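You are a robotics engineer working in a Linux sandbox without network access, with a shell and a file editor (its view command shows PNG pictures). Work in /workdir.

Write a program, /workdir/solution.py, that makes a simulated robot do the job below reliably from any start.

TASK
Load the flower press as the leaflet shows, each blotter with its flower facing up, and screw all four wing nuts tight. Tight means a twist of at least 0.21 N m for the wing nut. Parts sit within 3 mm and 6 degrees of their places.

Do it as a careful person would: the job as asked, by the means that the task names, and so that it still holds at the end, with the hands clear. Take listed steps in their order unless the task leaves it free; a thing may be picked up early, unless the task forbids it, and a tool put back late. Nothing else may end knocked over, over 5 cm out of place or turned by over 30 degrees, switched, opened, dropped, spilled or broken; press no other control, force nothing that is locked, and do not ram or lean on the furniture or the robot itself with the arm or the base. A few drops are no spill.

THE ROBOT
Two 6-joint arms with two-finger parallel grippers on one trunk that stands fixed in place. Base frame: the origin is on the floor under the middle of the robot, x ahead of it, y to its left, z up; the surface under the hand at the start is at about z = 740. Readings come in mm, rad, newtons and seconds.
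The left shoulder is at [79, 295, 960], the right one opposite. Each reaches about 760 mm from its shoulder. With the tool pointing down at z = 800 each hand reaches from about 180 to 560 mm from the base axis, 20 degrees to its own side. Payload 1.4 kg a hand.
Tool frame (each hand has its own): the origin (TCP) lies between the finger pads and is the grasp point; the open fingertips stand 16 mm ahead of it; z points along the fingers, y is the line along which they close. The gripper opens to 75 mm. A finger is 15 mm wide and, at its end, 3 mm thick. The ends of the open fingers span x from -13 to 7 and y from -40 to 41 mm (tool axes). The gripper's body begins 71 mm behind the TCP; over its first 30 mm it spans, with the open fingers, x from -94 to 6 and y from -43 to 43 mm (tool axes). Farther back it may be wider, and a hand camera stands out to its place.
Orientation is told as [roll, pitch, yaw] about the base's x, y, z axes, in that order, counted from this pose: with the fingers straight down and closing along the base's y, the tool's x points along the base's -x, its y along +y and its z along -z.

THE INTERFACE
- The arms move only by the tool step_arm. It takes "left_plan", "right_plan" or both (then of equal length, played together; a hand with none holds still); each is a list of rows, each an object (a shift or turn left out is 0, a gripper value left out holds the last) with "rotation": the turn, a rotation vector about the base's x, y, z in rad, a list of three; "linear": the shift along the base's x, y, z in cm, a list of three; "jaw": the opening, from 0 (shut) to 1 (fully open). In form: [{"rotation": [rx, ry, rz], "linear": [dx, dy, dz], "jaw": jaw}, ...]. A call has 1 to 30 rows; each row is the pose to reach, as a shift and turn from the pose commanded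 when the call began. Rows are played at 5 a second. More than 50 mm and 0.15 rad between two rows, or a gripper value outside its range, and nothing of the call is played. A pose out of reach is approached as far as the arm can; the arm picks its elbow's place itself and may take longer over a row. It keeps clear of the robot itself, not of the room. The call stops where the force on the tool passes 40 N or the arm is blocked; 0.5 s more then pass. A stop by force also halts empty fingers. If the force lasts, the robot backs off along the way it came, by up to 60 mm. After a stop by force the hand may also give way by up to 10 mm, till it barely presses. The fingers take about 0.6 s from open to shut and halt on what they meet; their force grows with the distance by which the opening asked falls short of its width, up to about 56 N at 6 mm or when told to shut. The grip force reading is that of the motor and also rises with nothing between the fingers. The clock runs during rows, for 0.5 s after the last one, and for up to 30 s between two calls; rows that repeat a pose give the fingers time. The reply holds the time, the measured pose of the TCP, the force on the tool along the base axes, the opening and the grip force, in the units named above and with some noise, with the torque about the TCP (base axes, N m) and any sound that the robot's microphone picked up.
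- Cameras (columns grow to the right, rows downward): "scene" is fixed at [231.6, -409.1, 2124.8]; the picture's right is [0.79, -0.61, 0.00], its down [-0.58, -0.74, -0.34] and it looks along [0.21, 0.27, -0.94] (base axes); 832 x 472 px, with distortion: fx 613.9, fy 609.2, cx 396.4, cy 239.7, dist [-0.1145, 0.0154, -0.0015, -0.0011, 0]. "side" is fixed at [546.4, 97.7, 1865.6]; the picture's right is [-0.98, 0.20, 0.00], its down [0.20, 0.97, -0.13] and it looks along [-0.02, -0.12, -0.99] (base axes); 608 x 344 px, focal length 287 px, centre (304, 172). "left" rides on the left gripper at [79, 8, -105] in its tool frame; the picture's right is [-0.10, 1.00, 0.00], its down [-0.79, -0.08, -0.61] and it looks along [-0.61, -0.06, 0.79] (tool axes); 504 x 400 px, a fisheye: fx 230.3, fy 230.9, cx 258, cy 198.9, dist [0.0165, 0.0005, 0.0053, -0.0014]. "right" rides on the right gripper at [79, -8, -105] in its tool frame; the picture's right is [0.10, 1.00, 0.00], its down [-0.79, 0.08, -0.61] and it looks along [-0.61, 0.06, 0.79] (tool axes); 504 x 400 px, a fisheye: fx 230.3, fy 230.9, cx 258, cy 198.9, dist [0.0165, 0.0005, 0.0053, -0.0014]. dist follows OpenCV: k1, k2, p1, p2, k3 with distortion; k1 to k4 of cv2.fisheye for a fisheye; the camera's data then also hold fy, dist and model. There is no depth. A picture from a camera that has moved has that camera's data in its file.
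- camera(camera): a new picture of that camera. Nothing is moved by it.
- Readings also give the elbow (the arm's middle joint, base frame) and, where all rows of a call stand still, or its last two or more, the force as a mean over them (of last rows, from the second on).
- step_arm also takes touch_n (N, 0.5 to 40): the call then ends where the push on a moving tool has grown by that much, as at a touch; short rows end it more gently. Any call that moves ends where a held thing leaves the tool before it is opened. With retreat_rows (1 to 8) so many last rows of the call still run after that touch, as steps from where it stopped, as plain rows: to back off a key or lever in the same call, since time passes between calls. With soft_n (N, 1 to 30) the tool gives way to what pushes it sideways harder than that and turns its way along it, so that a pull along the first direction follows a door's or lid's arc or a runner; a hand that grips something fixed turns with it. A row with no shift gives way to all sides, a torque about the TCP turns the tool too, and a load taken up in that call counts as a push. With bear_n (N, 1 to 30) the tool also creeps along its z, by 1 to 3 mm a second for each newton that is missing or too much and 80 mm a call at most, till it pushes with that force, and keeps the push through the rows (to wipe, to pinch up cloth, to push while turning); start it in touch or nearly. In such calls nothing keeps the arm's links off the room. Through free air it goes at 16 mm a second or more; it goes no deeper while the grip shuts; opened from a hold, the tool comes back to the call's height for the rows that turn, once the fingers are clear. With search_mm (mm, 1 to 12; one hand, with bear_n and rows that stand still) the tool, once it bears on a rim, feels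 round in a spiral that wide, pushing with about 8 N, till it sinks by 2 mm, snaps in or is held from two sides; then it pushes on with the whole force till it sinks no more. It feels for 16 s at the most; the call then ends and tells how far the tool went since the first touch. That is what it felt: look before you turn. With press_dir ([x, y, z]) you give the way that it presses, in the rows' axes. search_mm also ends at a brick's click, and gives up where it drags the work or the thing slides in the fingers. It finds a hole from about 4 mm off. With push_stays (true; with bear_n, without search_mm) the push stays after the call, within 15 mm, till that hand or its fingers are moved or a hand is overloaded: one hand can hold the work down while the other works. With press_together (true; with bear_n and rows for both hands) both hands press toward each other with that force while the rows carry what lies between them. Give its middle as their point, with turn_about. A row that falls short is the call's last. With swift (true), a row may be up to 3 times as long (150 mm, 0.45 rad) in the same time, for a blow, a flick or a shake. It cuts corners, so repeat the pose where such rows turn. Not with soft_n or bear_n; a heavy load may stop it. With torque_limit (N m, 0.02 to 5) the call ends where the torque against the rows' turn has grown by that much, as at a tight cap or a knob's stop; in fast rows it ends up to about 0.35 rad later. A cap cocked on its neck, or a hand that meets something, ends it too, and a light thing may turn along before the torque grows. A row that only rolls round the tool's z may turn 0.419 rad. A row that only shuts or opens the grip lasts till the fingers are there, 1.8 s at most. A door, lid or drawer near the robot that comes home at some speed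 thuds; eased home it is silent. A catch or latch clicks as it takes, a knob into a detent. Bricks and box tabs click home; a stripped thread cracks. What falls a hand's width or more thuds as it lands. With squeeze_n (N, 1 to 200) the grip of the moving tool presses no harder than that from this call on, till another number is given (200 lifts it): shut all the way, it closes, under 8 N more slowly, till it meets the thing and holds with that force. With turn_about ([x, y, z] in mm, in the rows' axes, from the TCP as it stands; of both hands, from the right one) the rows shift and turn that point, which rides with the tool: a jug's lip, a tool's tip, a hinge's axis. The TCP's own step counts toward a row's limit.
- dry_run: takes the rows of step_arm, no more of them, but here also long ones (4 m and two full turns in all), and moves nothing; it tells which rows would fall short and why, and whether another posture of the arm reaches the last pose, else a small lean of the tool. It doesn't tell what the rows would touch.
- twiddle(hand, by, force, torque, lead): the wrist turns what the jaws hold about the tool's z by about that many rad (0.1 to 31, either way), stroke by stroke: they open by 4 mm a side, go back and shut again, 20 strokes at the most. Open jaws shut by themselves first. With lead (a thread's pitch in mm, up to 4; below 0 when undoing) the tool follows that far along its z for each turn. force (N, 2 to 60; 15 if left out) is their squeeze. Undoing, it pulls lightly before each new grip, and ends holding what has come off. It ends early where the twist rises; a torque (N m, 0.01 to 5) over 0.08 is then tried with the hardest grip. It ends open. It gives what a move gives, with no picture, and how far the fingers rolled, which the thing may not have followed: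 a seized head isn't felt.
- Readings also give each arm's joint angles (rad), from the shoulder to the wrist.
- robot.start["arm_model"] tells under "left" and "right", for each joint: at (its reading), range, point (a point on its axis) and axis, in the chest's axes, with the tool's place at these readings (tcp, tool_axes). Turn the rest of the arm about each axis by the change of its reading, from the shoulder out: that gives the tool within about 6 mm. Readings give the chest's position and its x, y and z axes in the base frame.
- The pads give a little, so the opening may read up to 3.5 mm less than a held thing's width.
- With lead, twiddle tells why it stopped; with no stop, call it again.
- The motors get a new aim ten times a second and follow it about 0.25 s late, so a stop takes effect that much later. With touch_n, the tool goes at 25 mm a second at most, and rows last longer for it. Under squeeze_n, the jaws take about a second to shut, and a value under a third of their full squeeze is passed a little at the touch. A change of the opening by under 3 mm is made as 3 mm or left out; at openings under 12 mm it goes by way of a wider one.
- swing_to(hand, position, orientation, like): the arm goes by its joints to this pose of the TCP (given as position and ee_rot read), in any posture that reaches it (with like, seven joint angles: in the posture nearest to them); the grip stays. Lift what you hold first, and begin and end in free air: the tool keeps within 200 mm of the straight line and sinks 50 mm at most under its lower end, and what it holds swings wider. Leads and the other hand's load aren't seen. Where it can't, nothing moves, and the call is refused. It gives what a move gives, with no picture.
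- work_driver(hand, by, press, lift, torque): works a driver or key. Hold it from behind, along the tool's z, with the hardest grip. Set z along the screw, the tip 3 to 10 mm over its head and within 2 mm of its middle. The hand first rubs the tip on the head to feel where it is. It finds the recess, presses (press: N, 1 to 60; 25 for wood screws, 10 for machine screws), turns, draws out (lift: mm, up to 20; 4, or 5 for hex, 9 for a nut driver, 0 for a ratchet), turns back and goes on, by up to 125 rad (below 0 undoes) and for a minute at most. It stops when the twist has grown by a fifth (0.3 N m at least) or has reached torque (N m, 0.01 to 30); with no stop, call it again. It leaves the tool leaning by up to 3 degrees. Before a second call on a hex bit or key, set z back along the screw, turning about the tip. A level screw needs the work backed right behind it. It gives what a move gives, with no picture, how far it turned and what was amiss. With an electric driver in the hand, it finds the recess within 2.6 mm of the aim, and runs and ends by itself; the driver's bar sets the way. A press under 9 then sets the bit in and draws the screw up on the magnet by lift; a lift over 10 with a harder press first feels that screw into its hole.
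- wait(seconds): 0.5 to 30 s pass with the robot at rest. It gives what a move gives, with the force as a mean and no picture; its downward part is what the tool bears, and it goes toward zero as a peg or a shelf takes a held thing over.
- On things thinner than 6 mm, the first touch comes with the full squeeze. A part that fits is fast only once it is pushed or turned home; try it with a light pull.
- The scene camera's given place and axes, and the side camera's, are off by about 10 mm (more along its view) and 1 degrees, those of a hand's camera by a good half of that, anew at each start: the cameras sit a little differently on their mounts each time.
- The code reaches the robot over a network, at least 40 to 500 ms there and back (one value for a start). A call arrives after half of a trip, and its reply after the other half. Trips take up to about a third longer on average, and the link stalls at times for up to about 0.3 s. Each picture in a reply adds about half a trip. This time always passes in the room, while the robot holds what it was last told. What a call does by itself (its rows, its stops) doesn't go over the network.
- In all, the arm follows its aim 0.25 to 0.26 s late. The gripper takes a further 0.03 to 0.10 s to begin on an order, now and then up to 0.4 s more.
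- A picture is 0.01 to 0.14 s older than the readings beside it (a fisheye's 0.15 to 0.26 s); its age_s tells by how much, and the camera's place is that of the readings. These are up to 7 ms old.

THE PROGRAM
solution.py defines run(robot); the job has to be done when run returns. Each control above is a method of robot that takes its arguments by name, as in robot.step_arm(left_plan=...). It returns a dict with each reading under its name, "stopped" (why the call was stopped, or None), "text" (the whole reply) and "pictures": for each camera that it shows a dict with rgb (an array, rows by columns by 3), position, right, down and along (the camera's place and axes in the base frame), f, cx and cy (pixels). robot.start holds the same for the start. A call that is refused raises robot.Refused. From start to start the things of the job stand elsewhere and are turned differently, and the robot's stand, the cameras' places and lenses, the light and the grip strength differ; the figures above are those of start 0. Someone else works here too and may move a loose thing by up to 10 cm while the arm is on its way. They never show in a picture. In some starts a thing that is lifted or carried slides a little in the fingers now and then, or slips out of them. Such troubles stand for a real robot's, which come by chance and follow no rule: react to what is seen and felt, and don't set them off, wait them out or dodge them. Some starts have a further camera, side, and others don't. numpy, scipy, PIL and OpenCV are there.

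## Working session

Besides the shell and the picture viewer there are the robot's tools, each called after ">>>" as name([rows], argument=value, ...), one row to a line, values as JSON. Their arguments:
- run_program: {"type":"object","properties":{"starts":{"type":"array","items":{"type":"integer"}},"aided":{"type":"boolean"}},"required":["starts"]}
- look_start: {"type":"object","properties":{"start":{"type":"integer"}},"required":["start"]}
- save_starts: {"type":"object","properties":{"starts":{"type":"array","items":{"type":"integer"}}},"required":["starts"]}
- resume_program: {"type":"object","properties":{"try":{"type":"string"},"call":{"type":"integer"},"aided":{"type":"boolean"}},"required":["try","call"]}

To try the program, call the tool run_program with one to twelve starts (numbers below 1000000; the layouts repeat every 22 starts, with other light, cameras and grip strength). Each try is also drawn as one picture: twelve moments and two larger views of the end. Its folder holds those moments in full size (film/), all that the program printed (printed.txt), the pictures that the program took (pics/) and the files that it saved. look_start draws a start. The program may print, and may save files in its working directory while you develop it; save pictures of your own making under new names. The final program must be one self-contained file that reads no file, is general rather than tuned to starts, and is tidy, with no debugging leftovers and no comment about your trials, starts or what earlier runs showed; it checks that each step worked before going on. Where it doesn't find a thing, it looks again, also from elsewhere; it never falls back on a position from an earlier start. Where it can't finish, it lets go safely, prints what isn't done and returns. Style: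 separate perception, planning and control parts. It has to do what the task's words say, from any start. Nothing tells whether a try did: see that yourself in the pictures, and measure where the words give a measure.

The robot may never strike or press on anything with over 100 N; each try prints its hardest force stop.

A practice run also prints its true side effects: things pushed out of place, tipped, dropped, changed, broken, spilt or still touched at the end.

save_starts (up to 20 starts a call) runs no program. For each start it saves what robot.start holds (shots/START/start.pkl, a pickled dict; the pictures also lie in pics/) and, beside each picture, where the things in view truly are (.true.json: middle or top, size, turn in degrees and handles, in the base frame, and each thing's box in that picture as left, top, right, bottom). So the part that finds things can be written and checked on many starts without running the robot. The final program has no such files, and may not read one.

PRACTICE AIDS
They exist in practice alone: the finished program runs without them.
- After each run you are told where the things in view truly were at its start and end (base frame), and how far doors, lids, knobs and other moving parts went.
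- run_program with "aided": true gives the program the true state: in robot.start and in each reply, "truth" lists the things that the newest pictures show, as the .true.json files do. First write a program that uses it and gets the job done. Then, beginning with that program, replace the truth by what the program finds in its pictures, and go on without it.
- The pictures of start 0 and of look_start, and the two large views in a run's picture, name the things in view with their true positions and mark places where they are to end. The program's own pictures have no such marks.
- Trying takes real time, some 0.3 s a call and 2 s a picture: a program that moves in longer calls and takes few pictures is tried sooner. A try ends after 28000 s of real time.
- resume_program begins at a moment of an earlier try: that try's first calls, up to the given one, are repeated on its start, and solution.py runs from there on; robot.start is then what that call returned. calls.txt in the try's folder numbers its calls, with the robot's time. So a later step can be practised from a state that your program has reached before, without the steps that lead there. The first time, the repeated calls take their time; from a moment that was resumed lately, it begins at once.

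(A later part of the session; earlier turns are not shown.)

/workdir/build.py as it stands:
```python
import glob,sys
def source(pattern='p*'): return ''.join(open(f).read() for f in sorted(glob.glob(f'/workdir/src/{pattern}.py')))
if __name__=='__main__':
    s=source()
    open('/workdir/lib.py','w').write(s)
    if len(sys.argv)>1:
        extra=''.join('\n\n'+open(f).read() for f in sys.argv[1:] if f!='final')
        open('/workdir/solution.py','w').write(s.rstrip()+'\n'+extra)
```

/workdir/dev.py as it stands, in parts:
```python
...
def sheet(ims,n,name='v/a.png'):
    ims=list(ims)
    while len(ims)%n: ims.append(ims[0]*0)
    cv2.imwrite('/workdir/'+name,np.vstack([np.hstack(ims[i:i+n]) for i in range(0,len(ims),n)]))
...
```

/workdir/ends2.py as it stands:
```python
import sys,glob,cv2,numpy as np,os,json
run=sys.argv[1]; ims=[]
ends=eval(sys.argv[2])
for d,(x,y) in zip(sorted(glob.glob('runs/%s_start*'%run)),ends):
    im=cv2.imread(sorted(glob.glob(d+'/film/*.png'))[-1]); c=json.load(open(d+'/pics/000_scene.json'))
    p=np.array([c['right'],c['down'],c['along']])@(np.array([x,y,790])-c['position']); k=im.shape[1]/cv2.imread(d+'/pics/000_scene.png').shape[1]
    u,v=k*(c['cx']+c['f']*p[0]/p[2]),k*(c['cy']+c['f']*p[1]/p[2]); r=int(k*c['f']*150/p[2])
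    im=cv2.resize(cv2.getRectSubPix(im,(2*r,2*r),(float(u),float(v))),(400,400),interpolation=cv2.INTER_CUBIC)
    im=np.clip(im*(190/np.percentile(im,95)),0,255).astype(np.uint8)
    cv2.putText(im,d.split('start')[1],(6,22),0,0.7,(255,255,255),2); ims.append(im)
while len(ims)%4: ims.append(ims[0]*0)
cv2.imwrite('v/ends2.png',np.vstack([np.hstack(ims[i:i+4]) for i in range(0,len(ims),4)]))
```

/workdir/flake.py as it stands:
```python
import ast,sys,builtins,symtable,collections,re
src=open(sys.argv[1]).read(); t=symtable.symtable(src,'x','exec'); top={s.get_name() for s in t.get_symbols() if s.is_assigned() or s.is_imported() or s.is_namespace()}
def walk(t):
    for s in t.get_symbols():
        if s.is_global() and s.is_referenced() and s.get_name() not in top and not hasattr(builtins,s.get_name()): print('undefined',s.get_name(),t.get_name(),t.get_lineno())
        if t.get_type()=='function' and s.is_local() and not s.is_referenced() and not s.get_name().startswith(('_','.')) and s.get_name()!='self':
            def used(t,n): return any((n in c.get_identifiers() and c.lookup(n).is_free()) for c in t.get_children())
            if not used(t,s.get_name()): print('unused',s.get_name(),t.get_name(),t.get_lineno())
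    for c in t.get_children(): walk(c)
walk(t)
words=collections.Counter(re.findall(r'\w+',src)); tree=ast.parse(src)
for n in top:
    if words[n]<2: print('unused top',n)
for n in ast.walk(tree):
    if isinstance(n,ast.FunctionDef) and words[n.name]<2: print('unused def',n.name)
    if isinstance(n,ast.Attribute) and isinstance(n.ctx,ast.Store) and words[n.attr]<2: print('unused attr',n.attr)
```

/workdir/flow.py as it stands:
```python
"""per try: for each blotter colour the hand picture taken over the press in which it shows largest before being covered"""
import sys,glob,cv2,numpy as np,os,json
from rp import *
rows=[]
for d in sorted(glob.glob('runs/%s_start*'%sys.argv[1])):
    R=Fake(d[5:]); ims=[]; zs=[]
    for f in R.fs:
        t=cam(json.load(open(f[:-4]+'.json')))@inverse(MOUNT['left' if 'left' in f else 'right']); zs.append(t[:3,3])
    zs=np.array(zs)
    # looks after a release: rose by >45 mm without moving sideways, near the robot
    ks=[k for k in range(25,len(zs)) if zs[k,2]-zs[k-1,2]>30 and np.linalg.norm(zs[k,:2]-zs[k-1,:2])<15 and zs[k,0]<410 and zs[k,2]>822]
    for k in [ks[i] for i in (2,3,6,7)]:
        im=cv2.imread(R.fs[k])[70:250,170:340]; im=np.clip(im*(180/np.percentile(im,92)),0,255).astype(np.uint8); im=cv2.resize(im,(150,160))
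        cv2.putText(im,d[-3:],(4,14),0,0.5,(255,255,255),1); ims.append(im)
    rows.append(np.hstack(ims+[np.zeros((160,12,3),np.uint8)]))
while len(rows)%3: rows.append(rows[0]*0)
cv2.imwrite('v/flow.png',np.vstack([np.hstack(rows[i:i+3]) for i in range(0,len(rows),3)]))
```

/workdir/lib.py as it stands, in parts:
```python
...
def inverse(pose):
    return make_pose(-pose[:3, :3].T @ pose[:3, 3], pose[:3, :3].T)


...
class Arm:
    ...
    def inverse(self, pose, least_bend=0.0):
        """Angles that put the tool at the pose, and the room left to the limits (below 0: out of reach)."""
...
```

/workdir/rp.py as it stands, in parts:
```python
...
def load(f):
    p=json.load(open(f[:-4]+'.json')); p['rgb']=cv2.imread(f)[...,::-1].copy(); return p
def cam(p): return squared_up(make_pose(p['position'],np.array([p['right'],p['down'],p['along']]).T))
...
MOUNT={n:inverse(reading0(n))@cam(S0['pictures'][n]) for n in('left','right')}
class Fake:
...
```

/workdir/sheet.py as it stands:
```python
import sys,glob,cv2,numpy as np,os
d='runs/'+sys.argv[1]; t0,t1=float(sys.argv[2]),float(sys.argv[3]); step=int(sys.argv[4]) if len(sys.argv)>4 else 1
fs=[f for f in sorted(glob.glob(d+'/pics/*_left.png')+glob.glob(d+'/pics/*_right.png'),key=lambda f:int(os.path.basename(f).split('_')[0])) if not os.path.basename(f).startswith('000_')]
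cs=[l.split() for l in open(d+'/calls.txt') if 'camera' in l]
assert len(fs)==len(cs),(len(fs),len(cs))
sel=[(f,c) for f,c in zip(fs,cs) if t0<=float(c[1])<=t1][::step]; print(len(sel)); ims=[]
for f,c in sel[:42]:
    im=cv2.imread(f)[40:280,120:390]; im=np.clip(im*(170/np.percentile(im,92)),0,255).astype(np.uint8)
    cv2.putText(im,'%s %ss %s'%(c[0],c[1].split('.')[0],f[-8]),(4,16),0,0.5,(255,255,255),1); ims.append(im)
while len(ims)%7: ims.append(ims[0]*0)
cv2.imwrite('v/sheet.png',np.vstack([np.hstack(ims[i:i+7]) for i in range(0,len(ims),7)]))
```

View /workdir/v/flow.png

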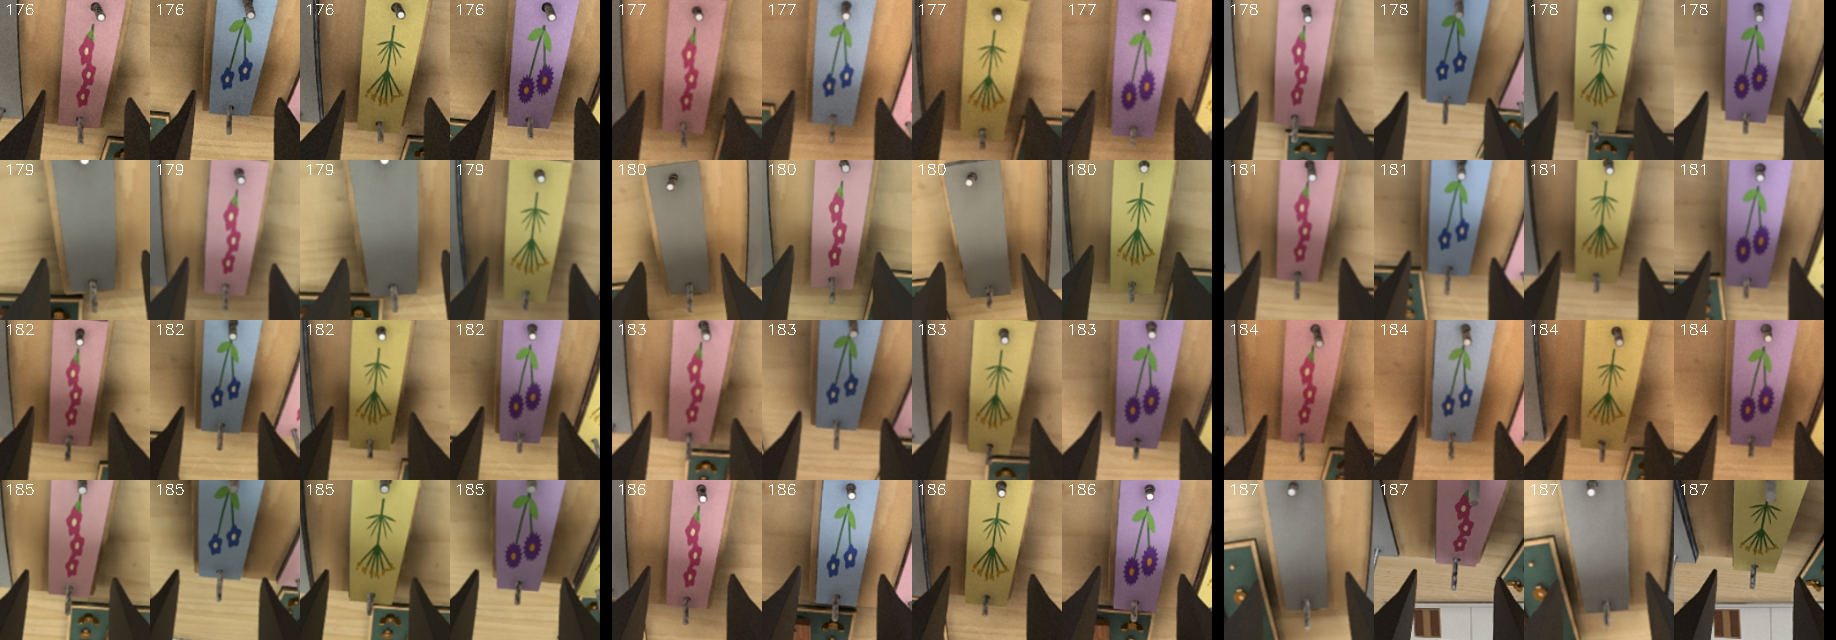

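```bash
cd /workdir && python - <<'E'
s=open('flow.py').read()
s=s.replace("    for k in [ks","    first=next(k for k in range(14,len(zs)) if zs[k,2]<790); ks=[k for k in ks if k>first+2]\n    for k in [ks")
s=s.replace("for d in sorted(glob.glob('runs/%s_start*'%sys.argv[1])):","for d in [d for d in sorted(glob.glob('runs/%s_start*'%sys.argv[1])) if len(sys.argv)<3 or d[-3:] in sys.argv[2:]]:")
open('flow.py','w').write(s)
E
python flow.py 049 179 180 187; for s in 177 185 187; do ls runs/049_start$s/film | tr '\n' ' '; echo; done
cat > phases.py <<'E'
import sys
from rp import *
R=Fake(sys.argv[1]); T={int(l.split()[0]):float(l.split()[1]) for l in open('runs/'+sys.argv[1]+'/calls.txt')}
last=None
for f,c in zip(R.fs,R.calls):
    t=cam(json.load(open(f[:-4]+'.json')))@inverse(MOUNT['left' if 'left' in f else 'right']); p=t[:3,3]
    if p[2]<785 and (last is None or c-last>8): print('%ds'%T[c],p[:2].round().astype(int).tolist(),end='; ')
    if p[2]<785: last=c
print()
E
for s in 177 185 187; do python phases.py 049_start$s; done
```

```text
00_0s.png 01_58s.png 02_125s.png 03_217s.png 04_345s.png 05_537s.png 06_825s.png 07_1018s.png 08_1254s.png 09_1547s.png 10_1905s.png 11_2325s.png 
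00_0s.png 01_60s.png 02_118s.png 03_206s.png 04_328s.png 05_514s.png 06_752s.png 07_930s.png 08_1149s.png 09_1494s.png 10_1839s.png 11_2190s.png 
00_0s.png 01_49s.png 02_135s.png 03_230s.png 04_356s.png 05_679s.png 06_838s.png 07_1151s.png 08_1420s.png 09_1756s.png 10_2400s.png 11_2602s.png 
156s [487, 194]; 184s [336, -7]; 202s [487, 262]; 256s [492, -380]; 304s [491, -514]; 358s [487, 329]; 401s [488, 395]; 455s [492, -314]; 497s [492, -447]; 542s [486, 129]; 595s [491, -249]; 653s [466, 73]; 695s [506, 72]; 749s [471, -194]; 822s [510, -194]; 866s [426, 71]; 1068s [546, 74]; 1278s [551, -193]; 1529s [324, -296]; 1576s [329, -265]; 1636s [342, -197]; 
136s [538, 193]; 173s [333, 37]; 192s [539, 262]; 221s [328, -52]; 250s [534, -377]; 304s [541, -506]; 334s [341, -57]; 357s [538, 328]; 405s [538, 399]; 454s [535, -314]; 498s [540, -442]; 548s [538, 124]; 595s [533, -250]; 647s [516, 68]; 685s [554, 67]; 747s [514, -198]; 791s [550, -195]; 840s [478, 68]; 1029s [474, -198]; 1225s [591, -195]; 1446s [633, 71]; 1488s [583, 90]; 
122s [513, 35]; 224s [367, 2]; 309s [438, 397]; 340s [360, 168]; 357s [437, 463]; 392s [362, 80]; 413s [434, -184]; 457s [436, -313]; 511s [436, 529]; 549s [435, 596]; 602s [434, -121]; 644s [437, -248]; 700s [438, 328]; 741s [437, -56]; 784s [419, 273]; 821s [460, 275]; 857s [419, 2]; 891s [458, 2]; 947s [506, 278]; 1013s [228, -93]; 1201s [338, 324]; 1260s [291, 322]; 1315s [294, 276]; 1511s [510, 280]; 1553s [513, 274]; 1606s [289, 339]; 1671s [295, -41]; 1865s [286, -244]; 1918s [293, -116]; 
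```

View /workdir/v/flow.png

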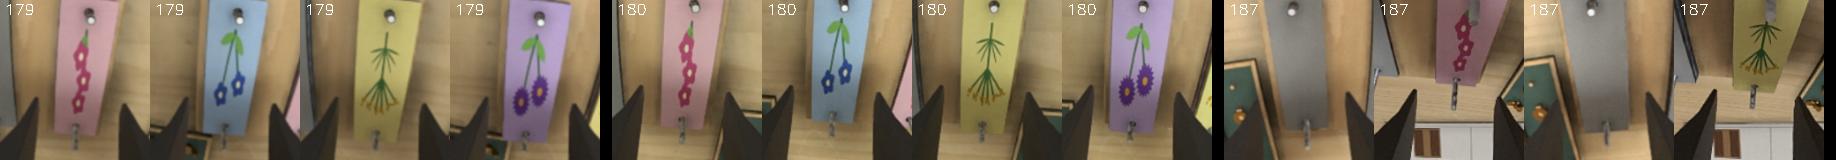

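```bash
cd /workdir && python sheet.py 049_start187 478 497 1; cp v/sheet.png v/s1.png; python sheet.py 049_start187 668 688 1; cp v/sheet.png v/s2.png; python sheet.py 049_start187 915 950 1; cp v/sheet.png v/s3.png; python sheet.py 049_start185 1436 1500 1; cp v/sheet.png v/s4.png; python sheet.py 049_start177 1520 1600 2; cp v/sheet.png v/s5.png; python -c "
import cv2,numpy as np
cv2.imwrite('v/sheet.png',np.vstack([cv2.imread('v/s%d.png'%i)[:480] for i in (1,2,3,4,5)]))"
```

```text
6
6
8
12
7
```

View /workdir/v/sheet.png

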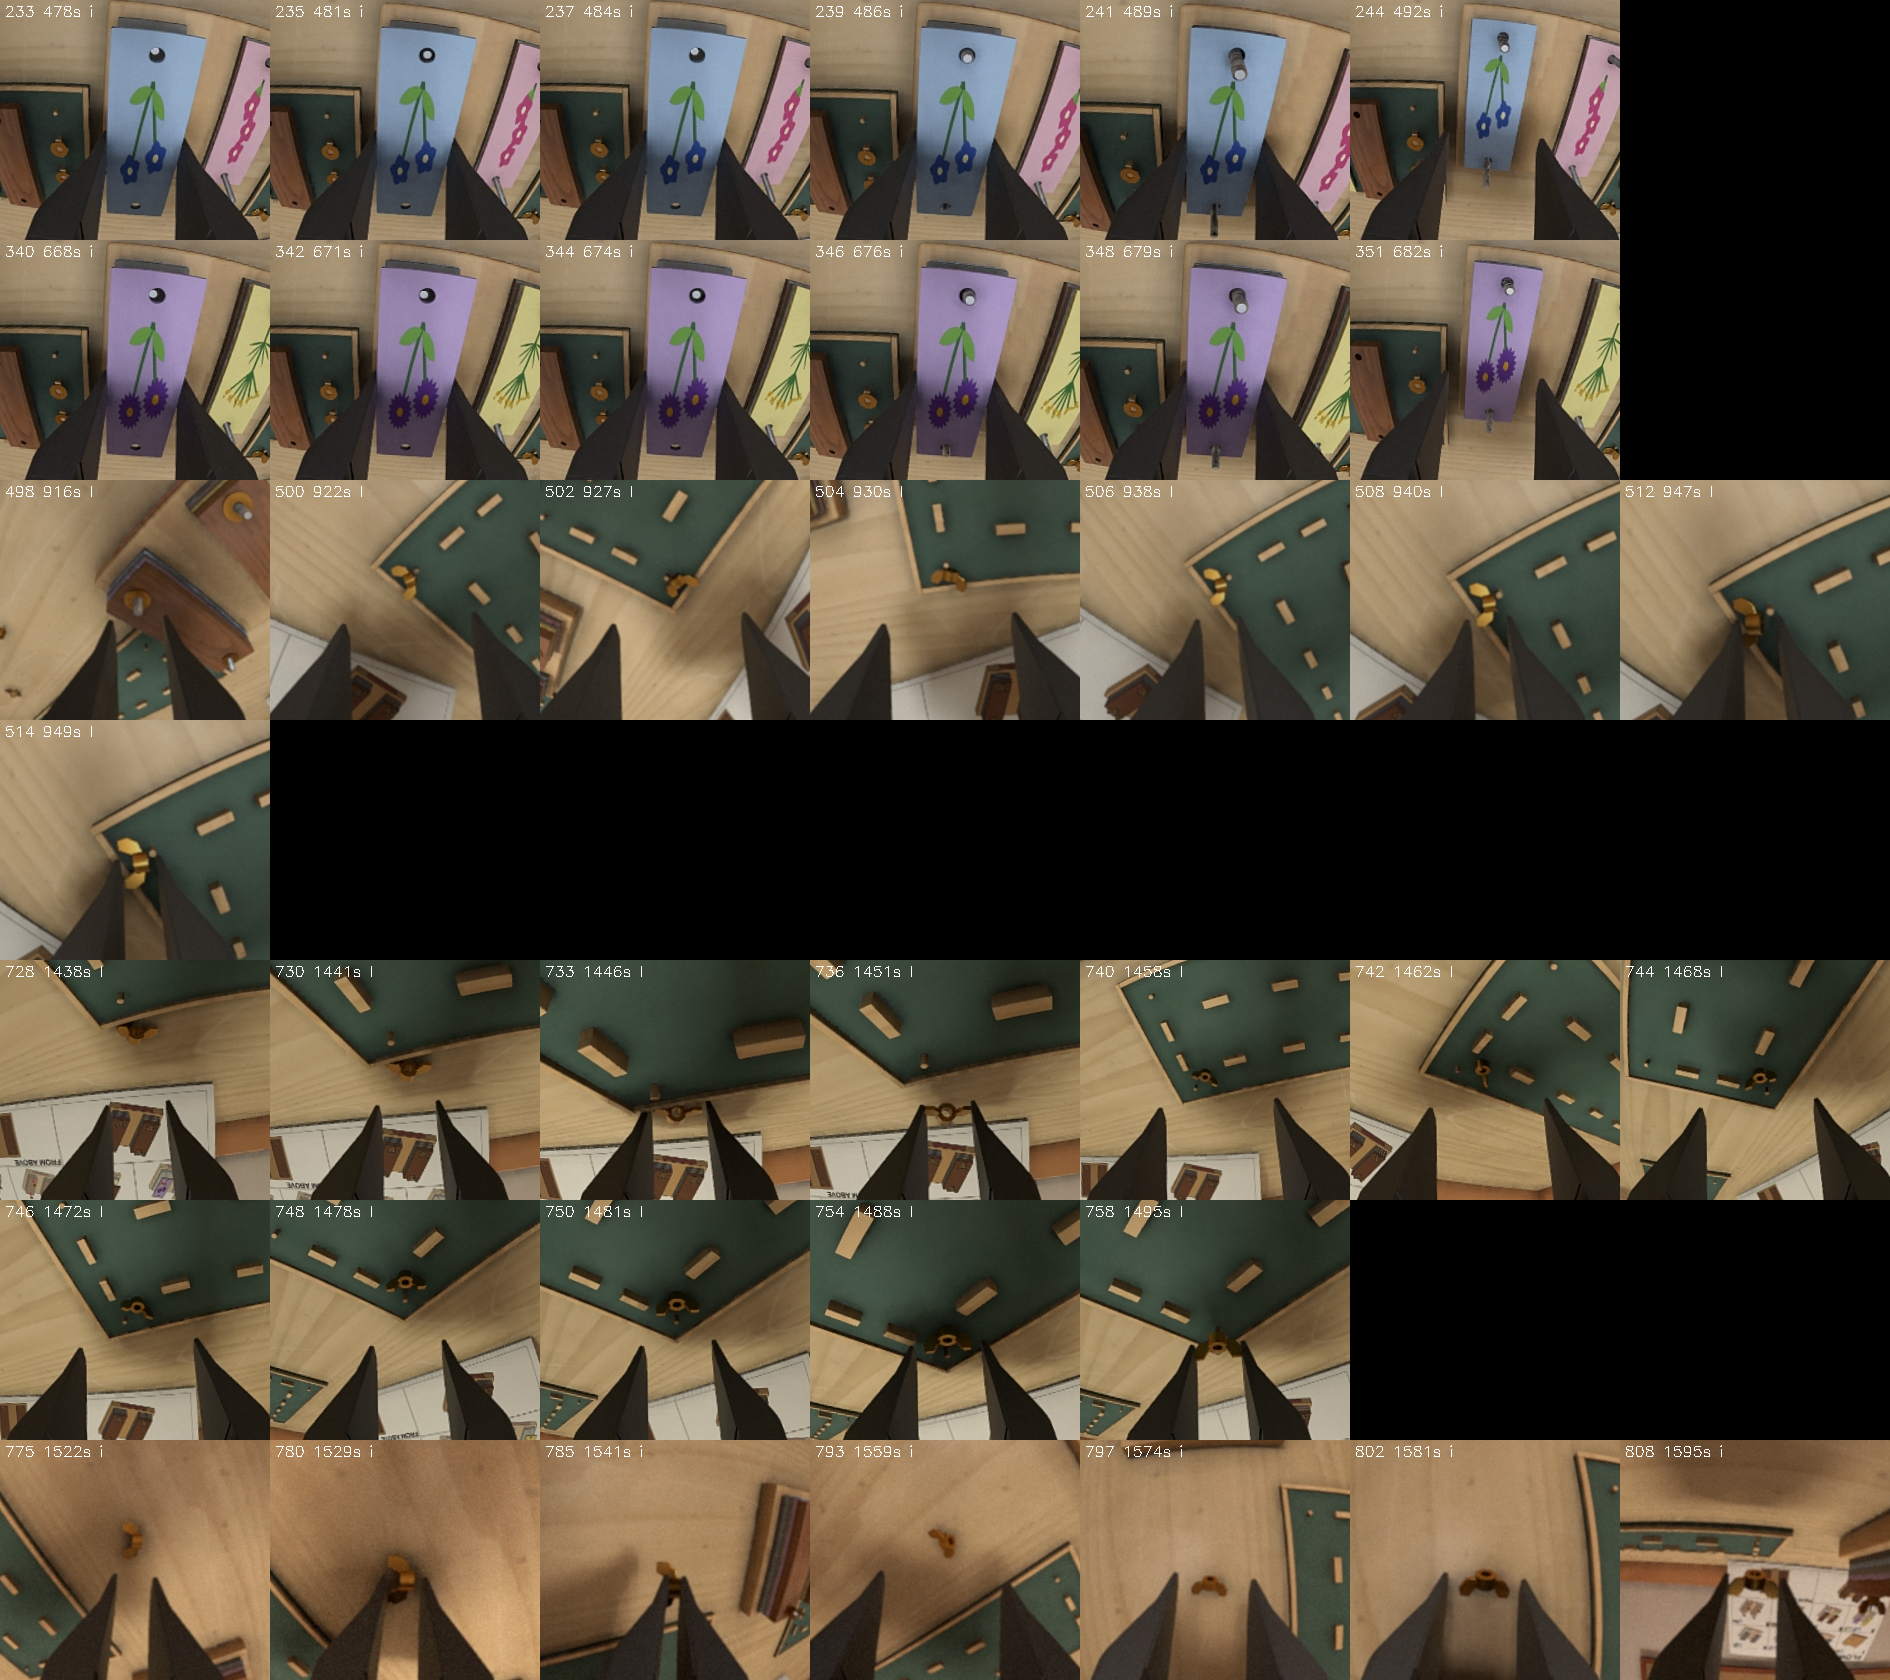

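```bash
cd /workdir && python build.py final && awk 'length>120' solution.py; python flake.py solution.py | grep undefined; python -c "import solution" && cp -r src old/src_050 && cp solution.py old/solution_050.py; diff old/solution_049.py solution.py
```

```text
835a836,838
>     def all_on_press(self, kind):
>         return all(body.carrier is self.base for body in self.inventory if body.kind == kind)
> 
1283a1287,1288
>             if kind == "washer" and self.scene.all_on_press(kind):
>                 continue
```

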